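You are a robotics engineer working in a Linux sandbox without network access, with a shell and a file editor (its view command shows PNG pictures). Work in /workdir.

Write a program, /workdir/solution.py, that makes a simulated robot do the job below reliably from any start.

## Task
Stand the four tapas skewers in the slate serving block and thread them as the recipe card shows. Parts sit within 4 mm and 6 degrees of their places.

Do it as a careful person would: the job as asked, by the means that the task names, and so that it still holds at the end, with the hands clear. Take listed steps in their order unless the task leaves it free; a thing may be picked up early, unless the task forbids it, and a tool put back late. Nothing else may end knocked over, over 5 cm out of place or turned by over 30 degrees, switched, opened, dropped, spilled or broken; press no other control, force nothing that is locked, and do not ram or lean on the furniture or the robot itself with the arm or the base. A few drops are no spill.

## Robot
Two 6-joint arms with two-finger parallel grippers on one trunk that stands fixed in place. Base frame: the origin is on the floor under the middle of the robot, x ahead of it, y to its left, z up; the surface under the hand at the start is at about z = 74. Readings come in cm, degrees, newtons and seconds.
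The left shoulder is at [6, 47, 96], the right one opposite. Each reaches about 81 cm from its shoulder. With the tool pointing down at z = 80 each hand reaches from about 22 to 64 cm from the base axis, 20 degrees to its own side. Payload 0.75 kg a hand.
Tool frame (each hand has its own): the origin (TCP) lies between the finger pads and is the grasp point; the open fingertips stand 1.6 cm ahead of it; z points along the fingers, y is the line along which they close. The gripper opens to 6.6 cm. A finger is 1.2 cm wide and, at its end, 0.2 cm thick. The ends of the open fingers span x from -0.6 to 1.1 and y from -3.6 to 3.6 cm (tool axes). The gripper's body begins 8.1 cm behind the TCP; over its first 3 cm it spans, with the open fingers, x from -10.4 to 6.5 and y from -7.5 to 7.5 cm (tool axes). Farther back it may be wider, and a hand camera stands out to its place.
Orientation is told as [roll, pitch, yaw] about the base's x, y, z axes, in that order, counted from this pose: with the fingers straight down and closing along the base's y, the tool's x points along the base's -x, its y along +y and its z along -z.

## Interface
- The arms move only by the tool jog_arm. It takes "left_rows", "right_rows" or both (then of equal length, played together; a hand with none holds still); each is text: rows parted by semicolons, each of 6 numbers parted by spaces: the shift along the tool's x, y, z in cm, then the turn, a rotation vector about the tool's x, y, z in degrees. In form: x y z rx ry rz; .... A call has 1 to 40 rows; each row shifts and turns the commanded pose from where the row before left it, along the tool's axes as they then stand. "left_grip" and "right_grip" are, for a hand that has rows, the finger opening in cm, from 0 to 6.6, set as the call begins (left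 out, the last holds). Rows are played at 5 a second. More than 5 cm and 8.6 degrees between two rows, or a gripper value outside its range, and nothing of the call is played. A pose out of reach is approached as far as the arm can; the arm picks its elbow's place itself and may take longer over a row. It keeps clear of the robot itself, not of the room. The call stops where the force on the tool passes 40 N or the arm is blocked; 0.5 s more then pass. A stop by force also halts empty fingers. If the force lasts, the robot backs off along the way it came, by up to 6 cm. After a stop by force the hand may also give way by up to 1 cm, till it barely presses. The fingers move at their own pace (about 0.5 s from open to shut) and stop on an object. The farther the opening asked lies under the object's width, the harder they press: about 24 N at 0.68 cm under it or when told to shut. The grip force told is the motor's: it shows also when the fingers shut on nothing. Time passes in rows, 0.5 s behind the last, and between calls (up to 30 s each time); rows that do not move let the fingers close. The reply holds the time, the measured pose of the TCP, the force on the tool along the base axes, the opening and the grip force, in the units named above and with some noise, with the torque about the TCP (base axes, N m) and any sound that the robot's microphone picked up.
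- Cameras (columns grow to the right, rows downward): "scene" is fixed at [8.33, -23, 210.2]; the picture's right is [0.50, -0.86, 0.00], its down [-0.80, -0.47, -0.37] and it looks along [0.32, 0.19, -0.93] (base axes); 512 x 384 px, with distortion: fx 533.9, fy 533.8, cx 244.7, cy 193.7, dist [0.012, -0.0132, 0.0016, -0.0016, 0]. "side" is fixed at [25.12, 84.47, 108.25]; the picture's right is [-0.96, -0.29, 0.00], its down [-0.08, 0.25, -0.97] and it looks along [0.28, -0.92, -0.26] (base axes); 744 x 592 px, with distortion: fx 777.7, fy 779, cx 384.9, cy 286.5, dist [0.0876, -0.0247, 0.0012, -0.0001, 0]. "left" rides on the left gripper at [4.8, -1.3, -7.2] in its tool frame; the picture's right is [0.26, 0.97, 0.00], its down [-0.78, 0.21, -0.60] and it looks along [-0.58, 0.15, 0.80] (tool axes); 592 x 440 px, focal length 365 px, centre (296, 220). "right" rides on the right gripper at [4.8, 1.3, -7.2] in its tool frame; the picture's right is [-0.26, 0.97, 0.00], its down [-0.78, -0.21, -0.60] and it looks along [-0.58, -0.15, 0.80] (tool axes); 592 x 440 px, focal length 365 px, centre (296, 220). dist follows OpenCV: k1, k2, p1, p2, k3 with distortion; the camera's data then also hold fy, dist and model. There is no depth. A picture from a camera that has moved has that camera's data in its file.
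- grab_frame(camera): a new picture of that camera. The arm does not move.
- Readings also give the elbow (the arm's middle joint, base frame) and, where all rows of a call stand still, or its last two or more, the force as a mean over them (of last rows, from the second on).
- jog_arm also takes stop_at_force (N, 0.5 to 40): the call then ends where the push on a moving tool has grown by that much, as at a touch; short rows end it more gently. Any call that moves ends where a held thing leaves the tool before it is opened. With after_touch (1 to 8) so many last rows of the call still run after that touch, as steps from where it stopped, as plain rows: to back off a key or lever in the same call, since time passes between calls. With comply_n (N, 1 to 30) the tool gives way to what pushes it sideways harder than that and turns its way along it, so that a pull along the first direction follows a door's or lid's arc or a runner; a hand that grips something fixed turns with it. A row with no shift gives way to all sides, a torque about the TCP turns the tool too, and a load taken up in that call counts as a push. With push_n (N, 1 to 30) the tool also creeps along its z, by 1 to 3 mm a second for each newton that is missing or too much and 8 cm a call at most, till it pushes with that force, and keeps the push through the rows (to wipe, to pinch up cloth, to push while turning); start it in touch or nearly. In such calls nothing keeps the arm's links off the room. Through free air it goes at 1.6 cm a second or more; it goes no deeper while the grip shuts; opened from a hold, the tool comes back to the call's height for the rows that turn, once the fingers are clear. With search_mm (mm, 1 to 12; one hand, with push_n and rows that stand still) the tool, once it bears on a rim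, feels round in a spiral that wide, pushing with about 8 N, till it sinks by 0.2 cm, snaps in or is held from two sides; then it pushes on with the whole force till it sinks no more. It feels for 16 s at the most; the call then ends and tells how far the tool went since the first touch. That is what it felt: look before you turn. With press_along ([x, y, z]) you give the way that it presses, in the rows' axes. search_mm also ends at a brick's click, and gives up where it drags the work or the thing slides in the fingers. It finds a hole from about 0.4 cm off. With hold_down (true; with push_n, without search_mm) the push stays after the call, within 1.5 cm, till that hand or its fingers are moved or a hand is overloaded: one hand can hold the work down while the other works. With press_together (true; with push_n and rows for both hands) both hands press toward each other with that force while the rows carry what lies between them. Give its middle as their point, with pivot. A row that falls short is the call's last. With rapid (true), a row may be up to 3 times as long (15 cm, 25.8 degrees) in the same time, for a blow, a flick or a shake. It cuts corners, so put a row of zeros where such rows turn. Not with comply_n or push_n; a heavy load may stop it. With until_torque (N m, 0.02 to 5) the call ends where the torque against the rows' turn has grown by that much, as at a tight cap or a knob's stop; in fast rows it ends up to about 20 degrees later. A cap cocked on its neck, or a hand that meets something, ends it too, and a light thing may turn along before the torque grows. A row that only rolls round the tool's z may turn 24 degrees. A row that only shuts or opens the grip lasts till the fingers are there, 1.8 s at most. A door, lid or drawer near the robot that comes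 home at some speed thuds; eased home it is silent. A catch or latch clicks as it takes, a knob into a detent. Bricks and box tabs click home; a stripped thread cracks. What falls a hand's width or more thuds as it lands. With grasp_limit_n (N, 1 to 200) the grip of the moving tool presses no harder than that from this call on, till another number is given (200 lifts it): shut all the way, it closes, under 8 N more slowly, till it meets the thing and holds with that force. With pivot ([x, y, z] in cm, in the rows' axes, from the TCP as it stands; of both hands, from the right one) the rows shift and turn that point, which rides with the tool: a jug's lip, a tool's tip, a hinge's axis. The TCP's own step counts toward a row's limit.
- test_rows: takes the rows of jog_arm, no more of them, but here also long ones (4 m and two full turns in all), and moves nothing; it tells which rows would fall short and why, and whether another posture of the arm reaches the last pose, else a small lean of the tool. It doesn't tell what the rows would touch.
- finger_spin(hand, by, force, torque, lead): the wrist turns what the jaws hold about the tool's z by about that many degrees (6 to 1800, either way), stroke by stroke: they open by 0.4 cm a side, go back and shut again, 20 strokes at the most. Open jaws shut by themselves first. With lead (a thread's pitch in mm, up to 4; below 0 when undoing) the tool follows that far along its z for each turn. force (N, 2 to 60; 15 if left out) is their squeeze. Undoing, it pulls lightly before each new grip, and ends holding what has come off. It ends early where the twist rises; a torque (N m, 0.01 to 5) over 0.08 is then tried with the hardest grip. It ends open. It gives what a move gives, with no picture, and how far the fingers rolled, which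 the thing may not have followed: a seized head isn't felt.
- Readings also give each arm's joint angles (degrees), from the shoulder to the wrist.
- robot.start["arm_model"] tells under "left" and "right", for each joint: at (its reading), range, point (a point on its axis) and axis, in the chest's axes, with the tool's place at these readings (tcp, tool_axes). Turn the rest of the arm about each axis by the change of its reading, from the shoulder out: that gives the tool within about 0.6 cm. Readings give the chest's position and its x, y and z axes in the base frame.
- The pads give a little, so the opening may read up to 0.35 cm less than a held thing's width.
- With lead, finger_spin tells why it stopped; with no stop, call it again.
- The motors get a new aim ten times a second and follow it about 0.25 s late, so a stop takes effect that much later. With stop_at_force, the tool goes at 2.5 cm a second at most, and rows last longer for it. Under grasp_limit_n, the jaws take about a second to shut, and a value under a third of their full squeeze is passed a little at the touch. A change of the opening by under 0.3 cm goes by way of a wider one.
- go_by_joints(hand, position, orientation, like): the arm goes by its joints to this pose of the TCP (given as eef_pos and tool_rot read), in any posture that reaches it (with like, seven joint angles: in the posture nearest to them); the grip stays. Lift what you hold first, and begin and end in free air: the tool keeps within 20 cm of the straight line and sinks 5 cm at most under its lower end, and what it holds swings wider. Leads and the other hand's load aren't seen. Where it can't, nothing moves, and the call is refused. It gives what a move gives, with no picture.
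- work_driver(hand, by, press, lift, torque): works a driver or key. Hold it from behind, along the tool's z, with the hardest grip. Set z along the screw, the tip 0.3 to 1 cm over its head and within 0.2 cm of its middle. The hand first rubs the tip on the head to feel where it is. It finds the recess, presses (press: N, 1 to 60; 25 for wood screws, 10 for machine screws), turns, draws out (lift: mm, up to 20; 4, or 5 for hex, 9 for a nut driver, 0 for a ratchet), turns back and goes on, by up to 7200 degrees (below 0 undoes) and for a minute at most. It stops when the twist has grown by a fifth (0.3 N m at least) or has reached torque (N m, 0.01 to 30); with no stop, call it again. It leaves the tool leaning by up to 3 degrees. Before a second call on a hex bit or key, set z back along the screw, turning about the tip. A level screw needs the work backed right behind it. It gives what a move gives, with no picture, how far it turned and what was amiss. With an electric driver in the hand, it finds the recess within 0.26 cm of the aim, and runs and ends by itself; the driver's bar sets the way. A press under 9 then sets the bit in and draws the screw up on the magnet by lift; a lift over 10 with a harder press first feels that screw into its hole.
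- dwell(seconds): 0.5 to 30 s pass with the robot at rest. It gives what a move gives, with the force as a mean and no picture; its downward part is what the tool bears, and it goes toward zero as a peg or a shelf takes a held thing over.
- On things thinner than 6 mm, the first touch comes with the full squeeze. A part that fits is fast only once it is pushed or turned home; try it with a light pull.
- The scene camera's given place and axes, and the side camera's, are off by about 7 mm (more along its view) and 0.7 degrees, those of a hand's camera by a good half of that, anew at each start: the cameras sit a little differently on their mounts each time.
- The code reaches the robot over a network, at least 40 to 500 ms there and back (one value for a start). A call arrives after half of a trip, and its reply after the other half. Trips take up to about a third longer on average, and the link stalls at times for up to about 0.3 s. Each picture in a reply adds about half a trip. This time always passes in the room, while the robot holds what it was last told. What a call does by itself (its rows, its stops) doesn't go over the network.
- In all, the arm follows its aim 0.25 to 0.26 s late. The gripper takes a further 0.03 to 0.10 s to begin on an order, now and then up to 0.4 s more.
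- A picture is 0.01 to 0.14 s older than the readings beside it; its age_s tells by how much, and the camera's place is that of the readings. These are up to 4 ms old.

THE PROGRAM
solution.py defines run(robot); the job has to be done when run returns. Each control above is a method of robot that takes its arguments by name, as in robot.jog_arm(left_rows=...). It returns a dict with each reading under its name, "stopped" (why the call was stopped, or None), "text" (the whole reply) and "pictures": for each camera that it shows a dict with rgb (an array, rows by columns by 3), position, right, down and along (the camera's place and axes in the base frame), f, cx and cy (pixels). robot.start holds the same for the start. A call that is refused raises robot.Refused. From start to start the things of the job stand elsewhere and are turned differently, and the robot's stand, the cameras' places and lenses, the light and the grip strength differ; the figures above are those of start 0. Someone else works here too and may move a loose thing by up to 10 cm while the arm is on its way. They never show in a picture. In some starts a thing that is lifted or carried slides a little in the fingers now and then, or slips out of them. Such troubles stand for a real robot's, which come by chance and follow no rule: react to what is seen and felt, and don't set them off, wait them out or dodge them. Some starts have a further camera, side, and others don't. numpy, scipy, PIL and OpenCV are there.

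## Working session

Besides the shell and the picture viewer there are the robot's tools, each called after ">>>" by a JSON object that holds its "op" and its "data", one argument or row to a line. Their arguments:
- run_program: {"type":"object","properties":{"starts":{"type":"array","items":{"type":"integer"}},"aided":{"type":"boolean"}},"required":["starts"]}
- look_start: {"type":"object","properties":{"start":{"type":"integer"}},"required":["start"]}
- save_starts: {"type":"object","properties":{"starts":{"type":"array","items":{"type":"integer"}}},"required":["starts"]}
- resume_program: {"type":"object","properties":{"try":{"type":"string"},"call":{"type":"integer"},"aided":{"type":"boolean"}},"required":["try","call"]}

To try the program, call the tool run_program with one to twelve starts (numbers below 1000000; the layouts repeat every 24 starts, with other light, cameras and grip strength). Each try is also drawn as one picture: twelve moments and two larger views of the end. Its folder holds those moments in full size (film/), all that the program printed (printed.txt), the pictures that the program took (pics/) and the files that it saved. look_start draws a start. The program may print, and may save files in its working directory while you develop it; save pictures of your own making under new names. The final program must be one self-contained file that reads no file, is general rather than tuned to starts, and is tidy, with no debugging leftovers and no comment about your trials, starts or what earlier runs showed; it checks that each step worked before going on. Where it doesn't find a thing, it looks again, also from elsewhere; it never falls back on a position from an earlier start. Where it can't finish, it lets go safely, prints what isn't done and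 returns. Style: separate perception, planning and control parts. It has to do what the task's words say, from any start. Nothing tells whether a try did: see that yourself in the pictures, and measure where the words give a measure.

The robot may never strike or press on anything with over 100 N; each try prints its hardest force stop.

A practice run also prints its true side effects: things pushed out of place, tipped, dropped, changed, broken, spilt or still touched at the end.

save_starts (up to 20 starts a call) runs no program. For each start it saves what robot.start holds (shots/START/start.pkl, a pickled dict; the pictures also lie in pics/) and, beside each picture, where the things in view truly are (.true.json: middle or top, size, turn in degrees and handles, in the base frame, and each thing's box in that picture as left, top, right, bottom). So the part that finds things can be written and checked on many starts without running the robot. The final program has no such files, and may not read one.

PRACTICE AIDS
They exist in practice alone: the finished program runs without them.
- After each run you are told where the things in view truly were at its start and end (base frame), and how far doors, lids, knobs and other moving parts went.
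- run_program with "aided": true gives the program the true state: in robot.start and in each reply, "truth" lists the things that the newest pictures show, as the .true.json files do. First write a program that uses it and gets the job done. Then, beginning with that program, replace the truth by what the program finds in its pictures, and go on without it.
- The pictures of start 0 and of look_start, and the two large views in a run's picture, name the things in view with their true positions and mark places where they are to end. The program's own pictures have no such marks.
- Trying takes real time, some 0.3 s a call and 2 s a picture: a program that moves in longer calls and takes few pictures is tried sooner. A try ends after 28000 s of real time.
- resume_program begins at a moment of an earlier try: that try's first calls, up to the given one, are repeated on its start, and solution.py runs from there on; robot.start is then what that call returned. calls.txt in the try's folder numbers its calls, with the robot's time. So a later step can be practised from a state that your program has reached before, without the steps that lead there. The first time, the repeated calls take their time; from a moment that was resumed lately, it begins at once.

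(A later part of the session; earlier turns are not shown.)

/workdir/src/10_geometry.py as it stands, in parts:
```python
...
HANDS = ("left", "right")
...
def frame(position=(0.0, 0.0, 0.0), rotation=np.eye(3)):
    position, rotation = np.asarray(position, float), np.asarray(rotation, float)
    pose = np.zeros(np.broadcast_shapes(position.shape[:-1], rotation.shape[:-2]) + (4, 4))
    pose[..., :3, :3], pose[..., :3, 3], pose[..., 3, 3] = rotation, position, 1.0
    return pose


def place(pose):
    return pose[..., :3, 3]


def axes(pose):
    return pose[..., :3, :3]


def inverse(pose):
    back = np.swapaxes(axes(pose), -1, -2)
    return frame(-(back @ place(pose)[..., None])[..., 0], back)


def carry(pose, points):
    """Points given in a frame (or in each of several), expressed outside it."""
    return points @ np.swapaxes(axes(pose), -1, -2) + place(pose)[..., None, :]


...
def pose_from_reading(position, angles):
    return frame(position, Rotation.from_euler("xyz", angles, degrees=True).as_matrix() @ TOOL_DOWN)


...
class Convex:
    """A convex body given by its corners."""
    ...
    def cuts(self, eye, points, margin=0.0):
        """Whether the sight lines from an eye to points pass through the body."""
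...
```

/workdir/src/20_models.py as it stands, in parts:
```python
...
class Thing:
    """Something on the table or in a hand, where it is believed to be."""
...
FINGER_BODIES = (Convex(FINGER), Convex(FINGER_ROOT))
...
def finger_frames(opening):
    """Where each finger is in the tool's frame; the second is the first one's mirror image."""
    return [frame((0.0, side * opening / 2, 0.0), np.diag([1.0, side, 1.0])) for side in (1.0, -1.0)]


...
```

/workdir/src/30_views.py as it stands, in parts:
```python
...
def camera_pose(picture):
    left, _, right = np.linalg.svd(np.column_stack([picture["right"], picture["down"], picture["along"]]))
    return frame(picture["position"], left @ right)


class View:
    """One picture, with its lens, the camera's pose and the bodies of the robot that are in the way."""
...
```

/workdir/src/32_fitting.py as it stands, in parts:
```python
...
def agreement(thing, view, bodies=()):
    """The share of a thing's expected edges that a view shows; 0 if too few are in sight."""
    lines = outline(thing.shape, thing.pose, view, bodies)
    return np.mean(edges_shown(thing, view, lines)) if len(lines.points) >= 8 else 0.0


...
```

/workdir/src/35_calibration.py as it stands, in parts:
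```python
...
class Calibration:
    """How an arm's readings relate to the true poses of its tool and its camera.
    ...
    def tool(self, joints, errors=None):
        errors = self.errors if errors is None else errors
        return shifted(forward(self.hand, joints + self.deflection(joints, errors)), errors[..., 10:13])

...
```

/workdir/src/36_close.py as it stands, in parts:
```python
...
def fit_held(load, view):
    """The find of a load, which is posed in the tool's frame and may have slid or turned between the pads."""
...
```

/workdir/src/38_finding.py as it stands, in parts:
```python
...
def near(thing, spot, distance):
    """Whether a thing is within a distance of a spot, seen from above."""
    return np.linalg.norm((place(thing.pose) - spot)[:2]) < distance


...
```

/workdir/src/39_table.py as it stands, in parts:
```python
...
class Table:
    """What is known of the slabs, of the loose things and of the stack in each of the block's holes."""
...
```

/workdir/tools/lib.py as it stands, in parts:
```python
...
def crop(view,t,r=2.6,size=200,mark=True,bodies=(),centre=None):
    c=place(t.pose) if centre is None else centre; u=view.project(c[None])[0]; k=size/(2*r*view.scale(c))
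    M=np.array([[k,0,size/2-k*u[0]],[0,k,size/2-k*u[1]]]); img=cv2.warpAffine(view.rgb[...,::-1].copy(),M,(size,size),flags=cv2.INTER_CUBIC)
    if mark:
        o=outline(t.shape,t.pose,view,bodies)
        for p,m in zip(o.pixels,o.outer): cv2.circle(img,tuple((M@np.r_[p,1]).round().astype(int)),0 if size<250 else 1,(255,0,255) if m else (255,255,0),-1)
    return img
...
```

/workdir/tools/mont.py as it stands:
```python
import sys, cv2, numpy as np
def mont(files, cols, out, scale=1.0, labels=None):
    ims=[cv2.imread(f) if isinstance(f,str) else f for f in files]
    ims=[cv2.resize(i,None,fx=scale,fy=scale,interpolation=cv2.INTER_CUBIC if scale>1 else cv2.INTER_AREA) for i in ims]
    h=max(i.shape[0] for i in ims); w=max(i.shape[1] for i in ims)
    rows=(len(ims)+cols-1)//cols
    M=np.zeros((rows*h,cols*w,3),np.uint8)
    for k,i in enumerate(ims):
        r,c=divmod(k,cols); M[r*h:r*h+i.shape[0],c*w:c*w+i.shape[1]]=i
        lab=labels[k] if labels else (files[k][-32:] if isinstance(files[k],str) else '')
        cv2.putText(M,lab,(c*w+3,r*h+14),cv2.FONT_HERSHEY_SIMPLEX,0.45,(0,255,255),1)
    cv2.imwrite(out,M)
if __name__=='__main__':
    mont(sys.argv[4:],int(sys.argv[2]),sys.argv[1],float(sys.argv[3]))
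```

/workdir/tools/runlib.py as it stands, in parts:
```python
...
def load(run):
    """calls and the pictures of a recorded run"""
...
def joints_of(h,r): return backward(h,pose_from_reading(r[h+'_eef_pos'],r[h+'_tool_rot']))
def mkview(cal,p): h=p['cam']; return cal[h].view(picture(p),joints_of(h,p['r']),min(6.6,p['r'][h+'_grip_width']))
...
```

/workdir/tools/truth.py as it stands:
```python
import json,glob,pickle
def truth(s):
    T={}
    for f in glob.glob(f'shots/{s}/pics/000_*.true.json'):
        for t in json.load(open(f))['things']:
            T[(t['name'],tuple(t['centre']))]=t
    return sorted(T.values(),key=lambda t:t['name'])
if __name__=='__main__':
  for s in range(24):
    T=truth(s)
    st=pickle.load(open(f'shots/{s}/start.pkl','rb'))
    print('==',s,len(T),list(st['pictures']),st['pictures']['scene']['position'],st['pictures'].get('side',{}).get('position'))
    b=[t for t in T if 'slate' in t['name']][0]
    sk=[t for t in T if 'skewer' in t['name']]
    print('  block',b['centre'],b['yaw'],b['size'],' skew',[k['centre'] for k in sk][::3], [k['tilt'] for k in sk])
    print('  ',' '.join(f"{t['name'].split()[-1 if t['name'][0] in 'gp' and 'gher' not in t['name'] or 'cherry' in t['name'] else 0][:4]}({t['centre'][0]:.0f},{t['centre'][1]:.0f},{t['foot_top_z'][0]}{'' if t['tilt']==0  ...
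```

View /workdir/runs/013_start20/film.png

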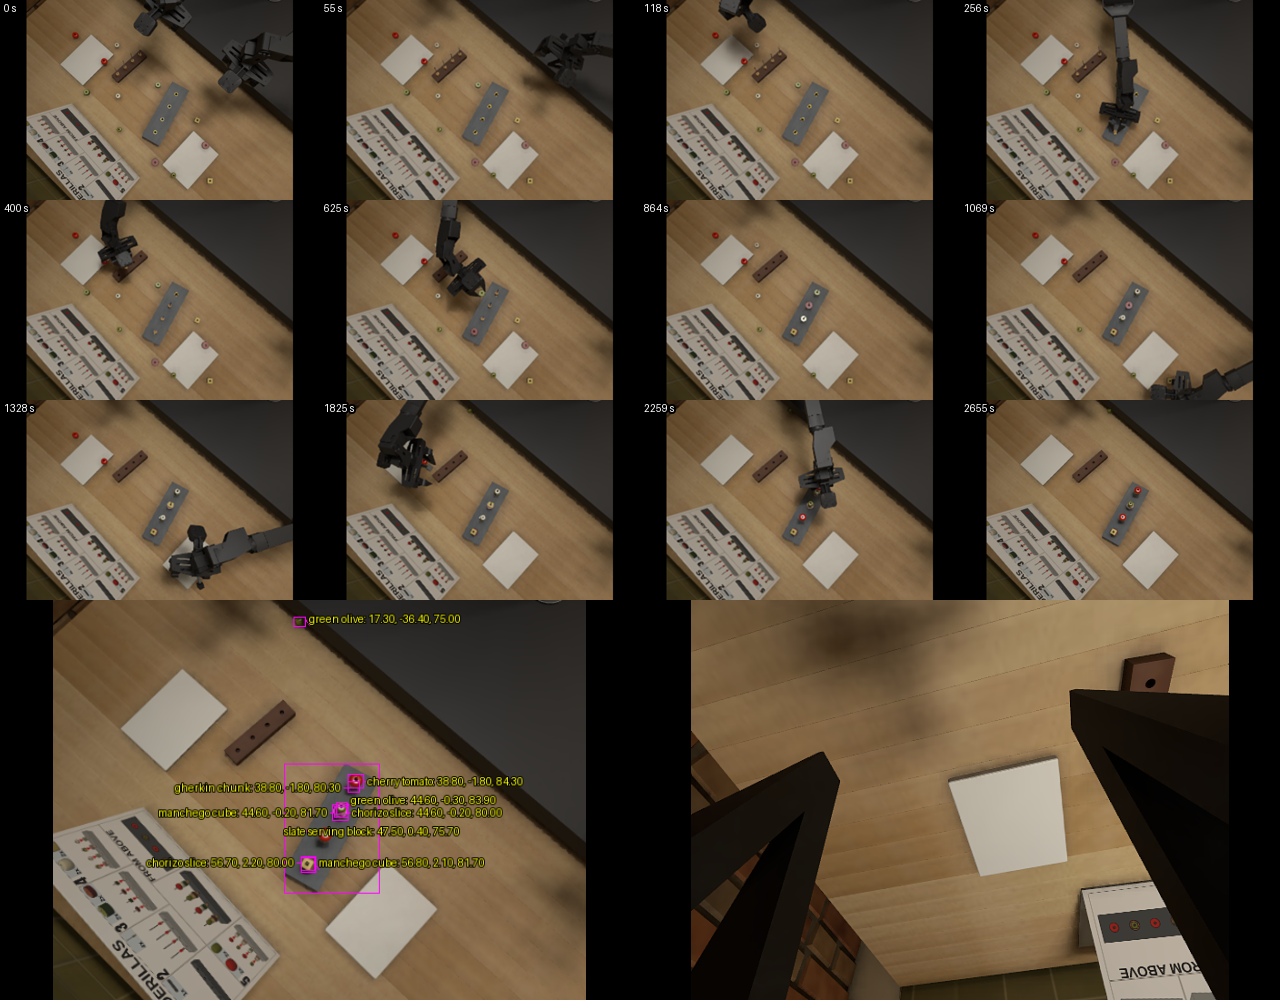

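```bash
cd /workdir; cut -c1-170 runs/013_start7/notes.txt | grep -v follow | head -120
```

```text
38 calibrated {'left': np.float64(0.9192762276199249), 'right': np.float64(0.9358848622233741)}
72  seated 0.15 skewer [-0.08 -0.01 -0.24] t0.3  4 TRUE [55.2, -23.8, 80.9] y-69 t0
72  seated 0.19 skewer [-0.08  0.07 -0.43] t1.8  4 TRUE [55.2, -23.8, 80.9] y-69 t0
72  seated 0.13 skewer [-0.02 -0.03 -0.43] t1.0  4 TRUE [51.3, -25.3, 80.9] y-69 t0
72  seated 0.13 skewer [-0.07 -0.12 -0.33] t1.3  4 TRUE [47.3, -26.8, 80.9] y-69 t0
72  seated 0.90 skewer [ 0.06 -0.01 -0.  ] t0.3  4 TRUE [47.3, -26.8, 80.9] y-69 t0
72  seated 0.87 skewer [ 0.08  0.01 -0.02] t0.3  4 TRUE [51.3, -25.3, 80.9] y-69 t0
72  seated 0.87 skewer [ 0.09 -0.   -0.01] t0.2  4 TRUE [55.2, -23.8, 80.9] y-69 t0
72  seated 0.88 skewer [ 0.12 -0.01 -0.02] t0.1  4 TRUE [59.1, -22.4, 80.9] y-69 t0
72 update 32 views; missing {} stacks [0, 0, 0, 0] blk [44.13 -2.93 74.  ] []
72 === right skewer [ 59.09 -22.13  77.78] t0 h0 -> 0 cost 5.4 lean 40 drop 0.0 open 3.0
79  track skewer [ 59.07 -22.13  77.83] t0 h0
81  track skewer [ 59.06 -22.16  77.86] t0 h0
85  held 0.96 [ 0.19 -0.03  1.42] moved 0.06 0.7 axis [ 0.65  0.   -0.76] w 1.25
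91  held 0.96 [ 0.22 -0.03  1.41] moved 0.03 0.1 axis [ 0.65  0.   -0.76] w 1.25
91  seat [-0.01 -0.03  0.14] 3
96  lower 2.45 [-0.06  0.13  0.14] [1.0, 2.5, -1.4]
97  held 0.95 [ 0.22 -0.03  1.41] moved 0.00 0.1 axis [ 0.65  0.   -0.76] w 1.25
97  seat [-0.01 -0.04  0.14] 4
102  lower 2.30 [-0.01 -0.05 -0.03] [2.9, 3.6, -2.5]
103  lower 1.35 [-0.01 -0.02 -0.14] [0.5, -0.1, 1.7]
104  lower 0.10 [-0.05  0.03 -0.18] [-0.6, -0.7, 2.4]
105  held 0.95 [ 0.22 -0.02  1.38] moved 0.02 0.4 axis [ 0.65 -0.   -0.76] w 1.25
109  seated 0.94 skewer [-0.06  0.04 -0.04] t0.0  1 TRUE [46.5, 5.4, 81.5] y-86 t0
109 === right skewer [ 47.24 -26.57  77.8 ] t0 h0 -> 1 cost 3.2 lean 25 drop 0.0 open 3.0
116  track skewer [ 47.3  -26.5   77.86] t1 h0
118  track skewer [ 47.3  -26.5   77.89] t1 h0
122  held 0.69 [ 0.55 -0.07  1.19] moved 0.31 19.5 axis [-0.08 -0.01 -1.  ] w 1.28
122 !!! Rethink
122 === right skewer [ 47.3  -26.5   77.89] t1 h0 -> 2 cost 1.3 lean 25 drop 0.0 open 1.3
128  held 0.72 [ 0.6  -0.05  1.09] moved 0.12 1.6 axis [-0.05  0.   -1.  ] w 1.28
128  seat [ 0.01 -0.05  0.13] 3
133  lower 2.45 [ 0.03 -0.02 -0.03] [-3.6, -2.5, 0.2]
134  held 0.72 [ 0.62 -0.04  1.03] moved 0.07 0.9 axis [-0.04  0.01 -1.  ] w 1.28
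134  seat [ 0.01 -0.05  0.13] 4
139  lower 2.30 [ 0.05  0.05 -0.01] [-1.4, -1.7, 1.2]
140  lower 1.35 [0.27 0.19 0.68] [0.3, 0.0, 8.2]
146  lower 2.45 [-0.02 -0.14 -0.05] [0.8, 1.9, -2.7]
147  held 0.74 [ 0.64 -0.05  0.91] moved 0.12 1.3 axis [-0.06  0.01 -1.  ] w 1.28
147  seat [ 0.01 -0.06  0.13] 4
152  lower 2.30 [-0.07 -0.14 -0.14] [-4.5, -6.0, 0.7]
153  lower 1.35 [0.28 0.22 0.58] [-4.3, -4.2, 6.1]
156  lower 2.45 [ 0.05  0.02 -0.03] [-3.8, -5.4, 0.6]
157  lower 1.35 [0.31 0.21 0.52] [-0.2, 0.0, 7.4]
163  lower 2.45 [-0.09 -0.05 -0.27] [0.2, -0.1, 1.0]
164  lower 1.35 [0.03 0.05 0.36] [0.6, -0.1, 5.2]
168  lower 2.45 [-0.   -0.02  0.03] [2.4, 2.2, 0.0]
169  lower 1.35 [-0.03 -0.03  0.34] [-1.0, -0.2, 5.4]
171  lower 2.45 [ 0.04 -0.01  0.01] [4.7, 6.2, -1.9]
172  lower 1.35 [0.02 0.05 0.35] [0.2, 0.6, 5.8]
178  lower 2.45 [-0.01  0.01 -0.04] [3.5, 4.5, -1.7]
179  lower 1.35 [0.1  0.15 0.33] [-1.2, -2.2, 5.1]
185  lower 2.45 [0.01 0.12 0.07] [4.6, 5.5, -1.7]
186  lower 1.35 [0.11 0.05 0.33] [-1.6, -1.5, 3.3]
192  lower 2.45 [-0.04  0.   -0.03] [4.3, 5.1, -1.3]
193  lower 1.35 [-0.06  0.04  0.32] [-1.4, -0.7, 4.9]
195  lower 2.45 [ 0.03 -0.01  0.04] [-4.5, -5.8, 1.0]
196  lower 1.35 [0.09 0.05 0.3 ] [1.4, 2.0, 5.6]
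197  lower 0.10 [0.42 0.36 1.01] [3.1, 1.9, 7.2]
198  held 0.72 [ 0.64 -0.07  0.79] moved 0.12 1.7 axis [-0.03  0.02 -1.  ] w 1.28
198 !!! Setback the skewer did not go down into its hole
209  seated 0.95 skewer [ 0.02  0.02 -0.03] t0.0  2 TRUE [46.5, 5.4, 81.5] y-86 t0
209 update 3 views; missing {} stacks [1, 0, 0, 0] blk [44.1  -2.96 74.  ] ['manchego [55.27  9.29 75.1 ] t87 h160']
209 === right skewer [ 47.3  -26.5   77.89] t1 h0 -> 2 cost 1.8 lean 0 drop 0.0 open 1.3
216  held 0.77 [ 0.58 -0.05  0.8 ] moved 0.06 1.3 axis [-0.01  0.02 -1.  ] w 1.28
216  seat [ 0.03 -0.04  0.13] 3
221  lower 2.45 [-0.13 -0.13 -0.12] [-4.3, -5.2, 1.3]
222  held 0.74 [ 0.63 -0.03  0.8 ] moved 0.05 0.3 axis [-0.01  0.02 -1.  ] w 1.28
222  seat [ 0.03 -0.05  0.15] 4
226  lower 2.30 [0.   0.03 0.04] [-3.6, -4.9, 0.1]
227  lower 1.35 [0.05 0.01 0.13] [1.2, 1.0, 1.0]
228  lower 0.10 [0.18 0.12 0.54] [0.7, 0.7, 5.5]
229  held 0.71 [ 0.65 -0.05  0.62] moved 0.18 1.7 axis [ 0.01  0.04 -1.  ] w 1.28
229 !!! Setback the skewer did not go down into its hole
240 update 3 views; missing {} stacks [1, 0, 0, 0] blk [44.12 -2.99 74.  ] ['manchego [55.27  9.29 75.1 ] t87 h160']
240 === NONE
290  seated 0.95 skewer [ 0.03 -0.02 -0.  ] t0.3  4 TRUE [46.5, 5.4, 81.5] y-86 t0
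290 update 24 views; missing {} stacks [1, 0, 0, 0] blk [44.08 -2.95 74.  ] []
290 === NONE
342  seated 0.94 skewer [-0.02 -0.02 -0.02] t0.3  4 TRUE [46.5, 5.4, 81.5] y-86 t0
342 update 25 views; missing {} stacks [1, 0, 0, 0] blk [44.09 -2.94 74.  ] []
342 === NONE
393  seated 0.96 skewer [-0.   -0.01  0.04] t0.2  4 TRUE [46.5, 5.4, 81.5] y-86 t0
393 update 24 views; missing {} stacks [1, 0, 0, 0] blk [44.1  -2.92 74.  ] []
393 === NONE
```

```bash
cd /workdir; cat tools/runlib.py tools/lib.py; ls runs/013_start7/pics | head -60 | tr '\n' ' '; sed -n 115,125p runs/013_start7/calls.txt | cut -c1-200
```

```text
from lib import *
def load(run):
    """calls and the pictures of a recorded run"""
    C=pickle.load(open(run+'/calls.pkl','rb'))
    files=[f for f in sorted(glob.glob(run+'/pics/*.png'),key=lambda f:int(f.split('/')[-1].split('_')[0])) if '/000_' not in f]
    P=[]; last=C[0][2]
    for k,(n,kw,r) in enumerate(C):
        if k==0 or isinstance(r,str): continue
        if 'left_eef_pos' in r: last=r
        if n=='grab_frame':
            c=kw['camera']; P.append(dict(call=k,cam=c,meta=r['pictures'][c],file=files[len(P)] if len(P)<len(files) else None,r=last,truth=r.get('truth')))
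            assert P[-1]['file'] is None or c in P[-1]['file'],(P[-1]['file'],c)
    return C,P
def joints_of(h,r): return backward(h,pose_from_reading(r[h+'_eef_pos'],r[h+'_tool_rot']))
def mkview(cal,p): h=p['cam']; return cal[h].view(picture(p),joints_of(h,p['r']),min(6.6,p['r'][h+'_grip_width']))
def calibrated(run,verbose=True):
    s=int(run.split('start')[1])
    if os.path.exists(run+'/calls.pkl'):
        C,P=load(run); st=C[0][2]; sel={h:[p for p in P if p['cam']==h][1:9] for h in HANDS}
    else:
        st=start(s); P=oldrun(run); sel={h:[p for p in P if p['cam']==h and p['tag'] in ('cal','')][:12] for h in HANDS}
    cal={h:Calibration(h,inverse(pose_from_reading(st[h+'_eef_pos'],st[h+'_tool_rot']))@camera_pose(st['pictures'][h]),View(start(0)['pictures'][h])) for h in HANDS}
    views={h:[mkview(cal,p) for p in sel[h]] for h in HANDS}
    T=truethings(truth(s%24)); b=[x for x in T if x.name=='block'][0]; true=b.pose.copy(); t=time.time()
    q=calibrate(cal,b,views); off=b.pose@inverse(true)
    if verbose:
        print(run,q,'blk err',twist_of(inverse(true)@b.pose),'%.1f s'%(time.time()-t))
        for h in HANDS: e=cal[h].errors; print('  ',np.degrees(e[:6]),np.degrees(e[6:10]),e[10:13],np.degrees(e[13:16]),e[16:])
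    for x in T:
        if x is not b: x.pose=off@x.pose
    return cal,b,T,P,off
def surveyed(run):
    cal,b,T,P,off=calibrated(run,False); V=[]
    for p in P:
        if p['cam'] in HANDS:
            v=mkview(cal,p); o=[h for h in HANDS if h!=p['cam']][0]; v.screens+=arm_bodies(o,joints_of(o,p['r']),6.6); V.append(v)
    p=P[0]; sc=View(picture(p)); sc.screens=[x for h in HANDS for x in arm_bodies(h,joints_of(h,p['r']),6.6)]; sc.wood=table_tone([sc])
    return cal,b,T,V,sc
RUNS=[f'runs/010_start{s}' for s in (1,2,6,11,13,14,15,16,19,21,22,23)]
import glob,sys,pickle,json,time,os
sys.path.insert(0,'/workdir/tools')
for _f in sorted(glob.glob('/workdir/src/*.py')): exec(compile(open(_f).read(),_f,'exec'))
from mont import mont
from truth import truth
np.set_printoptions(precision=2,suppress=True,linewidth=200)
def start(s): return pickle.load(open(f'/workdir/shots/{s}/start.pkl','rb'))
def oldrun(run):
    L=pickle.load(open(run+'/log.pkl','rb')); out=[]
    files=[f for f in sorted(glob.glob(run+'/pics/*.png')) if '/000_' not in f]
    for e in L:
        if e['kind']!='pic': continue
        for c,cam in e['r']['cams'].items():
            out.append(dict(cam=c,tag=e['tag'],r=e['r'],file=files[len(out)],meta=cam))
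    return out
def picture(p): return dict(p['meta'],rgb=cv2.imread(p['file'])[...,::-1])
def draw(view,things,img=None,z=1,bodies=()):
    img=cv2.resize(view.rgb[...,::-1],None,fx=z,fy=z,interpolation=cv2.INTER_CUBIC) if img is None else img
    for t in things:
        o=outline(t.shape,t.pose,view,bodies)
        for p,m in zip(o.pixels,o.outer): cv2.circle(img,tuple(((p+.5)*z-.5).round().astype(int)),1 if z>1 else 0,(255,0,255) if m else (255,255,0),-1)
    return img
def crop(view,t,r=2.6,size=200,mark=True,bodies=(),centre=None):
    c=place(t.pose) if centre is None else centre; u=view.project(c[None])[0]; k=size/(2*r*view.scale(c))
    M=np.array([[k,0,size/2-k*u[0]],[0,k,size/2-k*u[1]]]); img=cv2.warpAffine(view.rgb[...,::-1].copy(),M,(size,size),flags=cv2.INTER_CUBIC)
    if mark:
        o=outline(t.shape,t.pose,view,bodies)
        for p,m in zip(o.pixels,o.outer): cv2.circle(img,tuple((M@np.r_[p,1]).round().astype(int)),0 if size<250 else 1,(255,0,255) if m else (255,255,0),-1)
    return img
SHORT={'slate serving block':'block','tapas skewer':'skewer','chorizo slice':'chorizo','manchego cube':'manchego','green olive':'olive','gherkin chunk':'gherkin','pearl onion':'onion','cherry tomato':'tomato'}
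def truethings(T):
    out=[]
    for t in T:
        n=SHORT[t['name']]; c=np.array(t['centre'],float)
        if n=='block': c[2]-=1.7
        if n=='skewer': c[2]-=3.1
        th=Thing(n,frame(c,about(2,np.radians(t['yaw'])))); th.tilt=t['tilt']; out.append(th)
    return out
000_left.json 000_left.png 000_right.json 000_right.png 000_scene.json 000_scene.png 000_side.json 000_side.png 006_scene.json 006_scene.png 009_left.json 009_left.png 011_left.json 011_left.png 014_left.json 014_left.png 018_left.json 018_left.png 020_left.json 020_left.png 024_left.json 024_left.png 026_left.json 026_left.png 029_left.json 029_left.png 033_right.json 033_right.png 036_right.json 036_right.png 038_right.json 038_right.png 041_right.json 041_right.png 043_right.json 043_right.png 046_right.json 046_right.png 049_right.json 049_right.png 051_right.json 051_right.png 054_right.json 054_right.png 056_right.json 056_right.png 059_right.json 059_right.png 061_right.json 061_right.png 064_right.json 064_right.png 066_right.json 066_right.png 069_right.json 069_right.png 073_right.json 073_right.png 077_left.json 077_left.png 115 299.9 s jog_arm
116 300.3 s grab_frame
117 302.6 s jog_arm
118 302.9 s grab_frame
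119 304.5 s jog_arm
120 307.3 s jog_arm
121 309.4 s jog_arm
122 309.7 s grab_frame
123 315.6 s jog_arm
124 316.0 s grab_frame
125 319.4 s jog_arm
```

```bash
cd /workdir; cat tools/mont.py; cat >> tools/runlib.py <<'E'
class Replay:
    def __init__(s,run):
        s.run=run='/workdir/runs/'+run; s.C,s.P=load(run); st=s.C[0][2]; s.by={p['call']:p for p in s.P}
        s.cal={h:Calibration(h,inverse(pose_from_reading(st[h+'_eef_pos'],st[h+'_tool_rot']))@camera_pose(st['pictures'][h]),View(dict(st['pictures'][h],rgb=np.zeros((440,592,3),np.uint8)))) for h in HANDS}
        s.states=sorted(int(f[-8:-4]) for f in glob.glob(run+'/state_*.pkl')); s.table(0)
    def table(s,call):
        n=max([k for k in s.states if k<=call] or s.states[:1]); d=s.state=pickle.load(open(s.run+'/state_%04d.pkl'%n,'rb'))
        for h in HANDS: s.cal[h].errors=d['errors'][h]; s.cal[h].wood=d['wood'][h]
        t=Table([Thing(*x) for x in d['slabs']]); t.unsure=set(); t.loose=[Thing(*x) for x in d['loose']]; t.stacks=[[Thing(*x) for x in k] for k in d['stacks']]
        return t
    def view(s,call): return mkview(s.cal,s.by[call])
    def pics(s,a,b): return [k for k in s.by if a<=k<=b]
    def show(s,calls,name,cols=3,z=0.7):
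        ims=[]
        for k in calls:
            im=cv2.resize(cv2.imread(s.by[k]['file']),(int(592*z),int(440*z)),interpolation=cv2.INTER_AREA); cv2.putText(im,str(k),(4,16),0,.6,(0,255,255),2); ims.append(im)
        grid(ims,name,cols)
def grid(ims,name,cols=3):
    ims=list(ims)+[np.zeros_like(ims[0])]*(-len(ims)%cols)
    cv2.imwrite('/workdir/view/'+name+'.png',np.vstack([np.hstack(ims[i:i+cols]) for i in range(0,len(ims),cols)]))
E
cat > /tmp/a.py <<'E'
from runlib import *
R=Replay('013_start7'); R.show([81,85,118,122,134,198],'a')
E
export OMP_NUM_THREADS=1; PYTHONPATH=tools python3 /tmp/a.py
```

```text
import sys, cv2, numpy as np
def mont(files, cols, out, scale=1.0, labels=None):
    ims=[cv2.imread(f) if isinstance(f,str) else f for f in files]
    ims=[cv2.resize(i,None,fx=scale,fy=scale,interpolation=cv2.INTER_CUBIC if scale>1 else cv2.INTER_AREA) for i in ims]
    h=max(i.shape[0] for i in ims); w=max(i.shape[1] for i in ims)
    rows=(len(ims)+cols-1)//cols
    M=np.zeros((rows*h,cols*w,3),np.uint8)
    for k,i in enumerate(ims):
        r,c=divmod(k,cols); M[r*h:r*h+i.shape[0],c*w:c*w+i.shape[1]]=i
        lab=labels[k] if labels else (files[k][-32:] if isinstance(files[k],str) else '')
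        cv2.putText(M,lab,(c*w+3,r*h+14),cv2.FONT_HERSHEY_SIMPLEX,0.45,(0,255,255),1)
    cv2.imwrite(out,M)
if __name__=='__main__':
    mont(sys.argv[4:],int(sys.argv[2]),sys.argv[1],float(sys.argv[3]))Traceback (most recent call last):
  File "/tmp/a.py", line 1, in <module>
    from runlib import *
  File "/workdir/tools/runlib.py", line 1, in <module>
    from lib import *
  File "/workdir/tools/lib.py", line 3, in <module>
    for _f in sorted(glob.glob('/workdir/src/*.py')): exec(compile(open(_f).read(),_f,'exec'))
                                                      ~~~~^^^^^^^^^^^^^^^^^^^^^^^^^^^^^^^^^^^^
  File "/workdir/src/10_geometry.py", line 5, in <module>
    import cv2
ModuleNotFoundError: No module named 'cv2'
```

View /workdir/view/a.png

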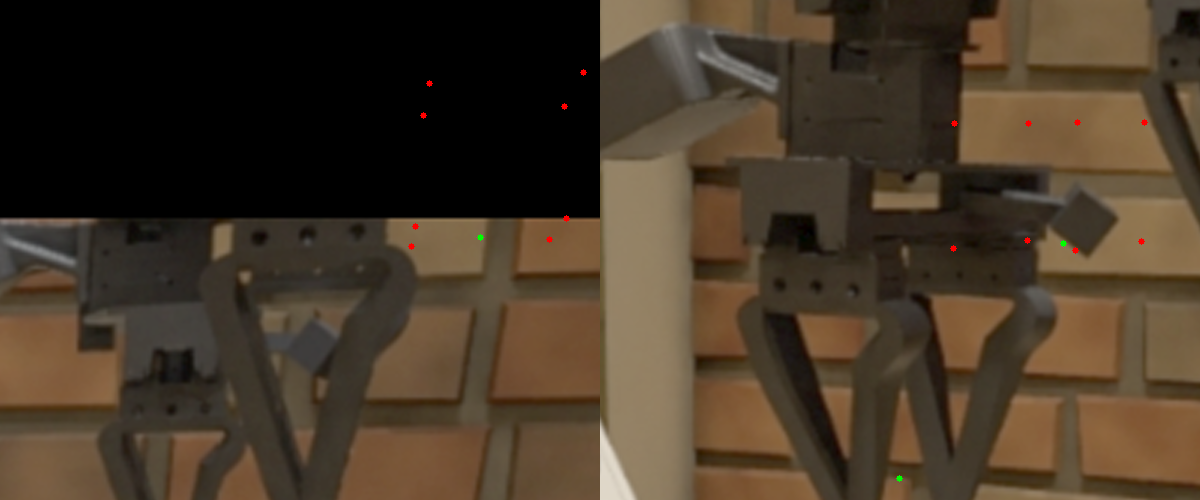

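```bash
cd /workdir; cat > py <<'E'
#!/bin/bash
export OMP_NUM_THREADS=1 PYTHONPATH=$PYTHONPATH:/workdir/tools
exec python3 "$@"
E
chmod +x py; ./py /tmp/a.py
```

```text
(no output)
```

View /workdir/view/a.png

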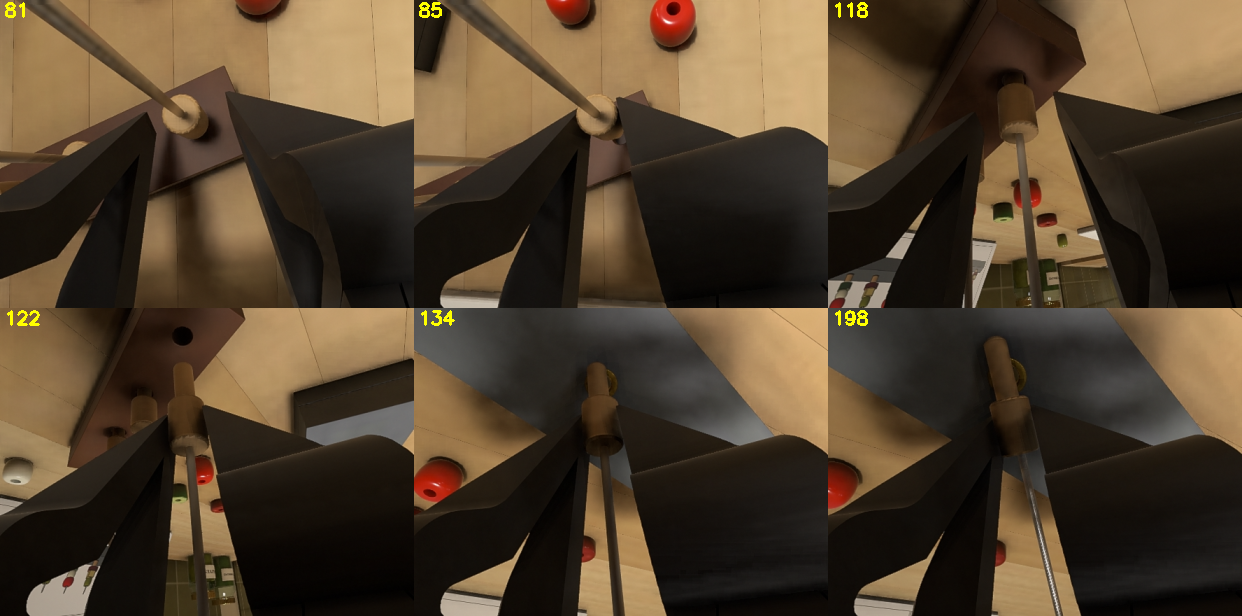

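```bash
cd /workdir; cat > /tmp/a.py <<'E'
from runlib import *
R=Replay('013_start7'); t=R.table(109)
sk=[x for x in t.loose if x.name=='skewer' and near(x,np.array([47.3,-26.5,0]),1)][0]
sk.pose=frame([47.3,-26.5,77.89],axes(sk.pose))
r=R.C[120][2]; tool=R.cal['right'].tool(joints_of('right',r))
load=Thing('skewer',inverse(tool)@sk.pose); print(load.pose)
v=R.view(122)
ims=[]
f=fit_held(load,v); print(f.merit,f.thing.pose)
for l in (load,f.thing):
    th=Thing('skewer',v.tool@l.pose); ims.append(crop(v,th,3.0,600)); print(agreement(th,v))
v=R.view(118); ims.append(crop(v,sk,3.0,600))
grid(ims,'a',3)
print([ (x['centre'],x['tilt']) for x in R.by[122]['truth'] if x['name']=='tapas skewer'])
print([ (x['centre'],x['tilt']) for x in R.by[134]['truth'] if x['name']=='tapas skewer'])
E
./py /tmp/a.py
```

```text
[[-0.59 -0.69 -0.43  0.37]
 [-0.76  0.65 -0.    0.09]
 [ 0.28  0.32 -0.9   1.4 ]
 [ 0.    0.    0.    1.  ]]
0.5854100066153405 [[-0.58 -0.66 -0.48  0.29]
 [-0.76  0.65  0.01 -0.01]
 [ 0.3   0.37 -0.88  1.23]
 [ 0.    0.    0.    1.  ]]
0.4558209938552003
0.6298633306798115
[([47.5, -26.9, 84.4], 0), ([51.3, -25.3, 80.9], 0), ([55.3, -23.8, 80.9], 0), ([46.5, 5.4, 81.5], 0)]
[([44.4, -5.3, 83.5], 22), ([51.3, -25.3, 80.9], 0), ([55.3, -23.8, 80.9], 0), ([46.5, 5.4, 81.5], 0)]
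```

View /workdir/view/a.png

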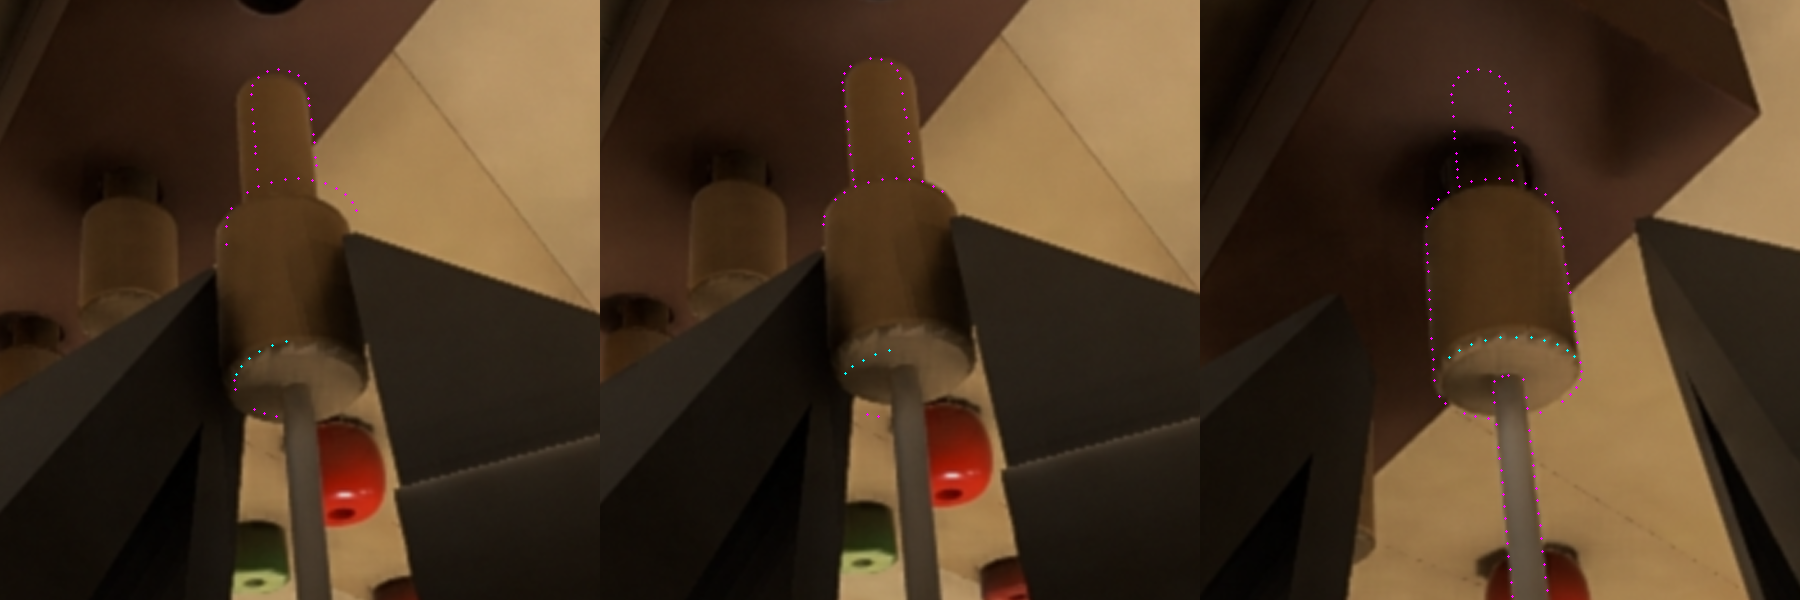

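```bash
cd /workdir; cat > /tmp/a.py <<'E'
from runlib import *
R=Replay('013_start7'); t=R.table(109)
v=R.view(122); print(inverse(v.tool)@v.pose, v.opening)
ims=[]
for k in (122,118,85):
    v=R.view(k)
    img=cv2.resize((v.rgb[...,::-1]/255.)**.5*255,None,fx=1,fy=1).astype(np.uint8)
    yy,xx=np.mgrid[0:440,0:592]; d=np.stack([(xx-v.centre[0])/v.focal[0],(yy-v.centre[1])/v.focal[1],np.ones(xx.shape)],-1).reshape(-1,3)*20
    pts=carry(v.pose,d)
    for (b,p),c in zip(v.screens,[(0,0,255),(0,255,255),(0,255,0),(255,255,0)]):
      for m in (0,0.15):
        loc=carry(inverse(p),np.vstack([place(v.pose),pts])); mask=b.cuts(loc[0],loc[1:],m).reshape(440,592).astype(np.uint8)
        cs,_=cv2.findContours(mask,cv2.RETR_LIST,cv2.CHAIN_APPROX_NONE); cv2.drawContours(img,cs,-1,c,1)
    ims.append(img)
grid(ims,'a',3)
E
./py /tmp/a.py
```

```text
[[-0.25 -0.78 -0.58  4.56]
 [ 0.97 -0.21 -0.14  1.66]
 [-0.01 -0.59  0.8  -6.99]
 [ 0.    0.    0.    1.  ]] 1.28
```

View /workdir/view/a.png

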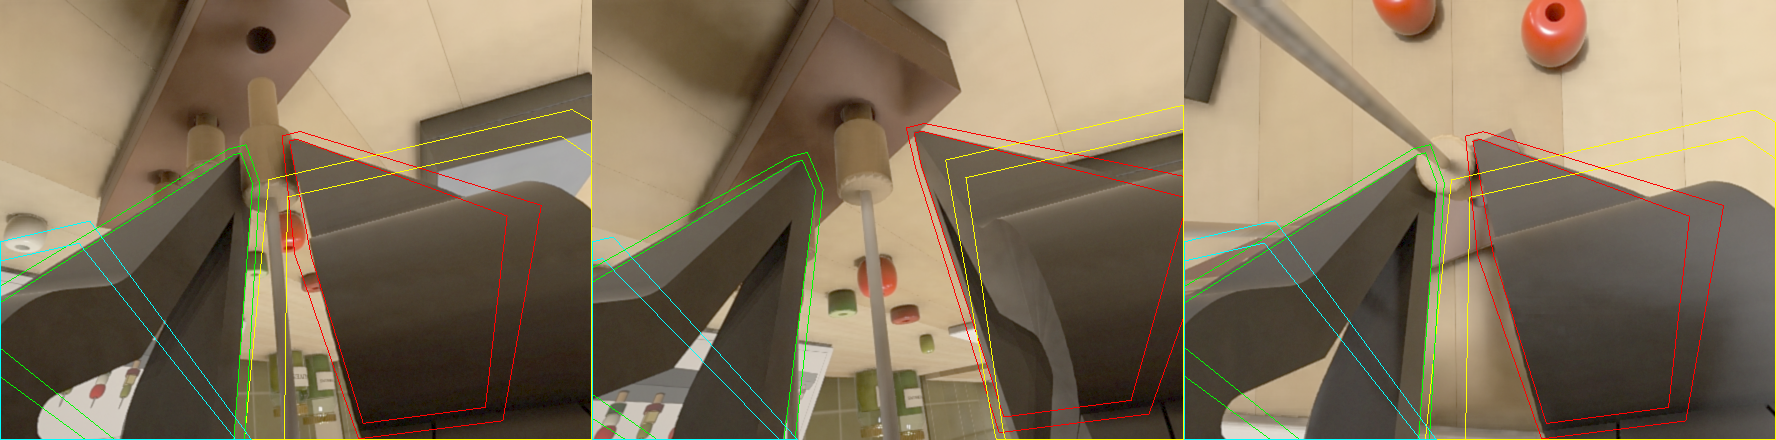

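```bash
cd /workdir; cat > /tmp/a.py <<'E'
from runlib import *
import sys
root=Convex([(x,y,z) for y,xs in ((0.78,((2.3,-4.3),(2.5,-8.1))),(2.4,((2.3,-4.3),(2.5,-8.1))),(3.0,((2.0,-4.6),(2.3,-8.1)))) for x0,z in xs for x in (x0,-x0)])
ims=[]
def ov(v):
    img=cv2.resize((v.rgb[...,::-1]/255.)**.5*255,None,fx=1,fy=1).astype(np.uint8)
    yy,xx=np.mgrid[0:440,0:592]; d=np.stack([(xx-v.centre[0])/v.focal[0],(yy-v.centre[1])/v.focal[1],np.ones(xx.shape)],-1).reshape(-1,3)*20
    pts=carry(v.pose,d)
    S=[(b,v.tool@f) for f in finger_frames(v.opening) for b in (FINGER_BODIES[0],root)]
    for (b,p),c in zip(S,[(0,0,255),(0,255,255),(0,255,0),(255,255,0)]):
      for m in (0,):
        loc=carry(inverse(p),np.vstack([place(v.pose),pts])); mask=b.cuts(loc[0],loc[1:],m).reshape(440,592).astype(np.uint8)
        cs,_=cv2.findContours(mask,cv2.RETR_LIST,cv2.CHAIN_APPROX_NONE); cv2.drawContours(img,cs,-1,c,1)
    return img
R=Replay('013_start7')
for k in (85,118,R.pics(20,40)[0]): ims.append(ov(R.view(k)))
R=Replay('013_start20')
for h,w in (('left',2.0),('left',2.95),('right',2.3)):
    k=[p['call'] for p in R.P if p['cam']==h and abs(p['r'][h+'_grip_width']-w)<.1][0]; ims.append(ov(R.view(k)))
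grid(ims,'a',3)
E
./py /tmp/a.py
```

```text
(no output)
```

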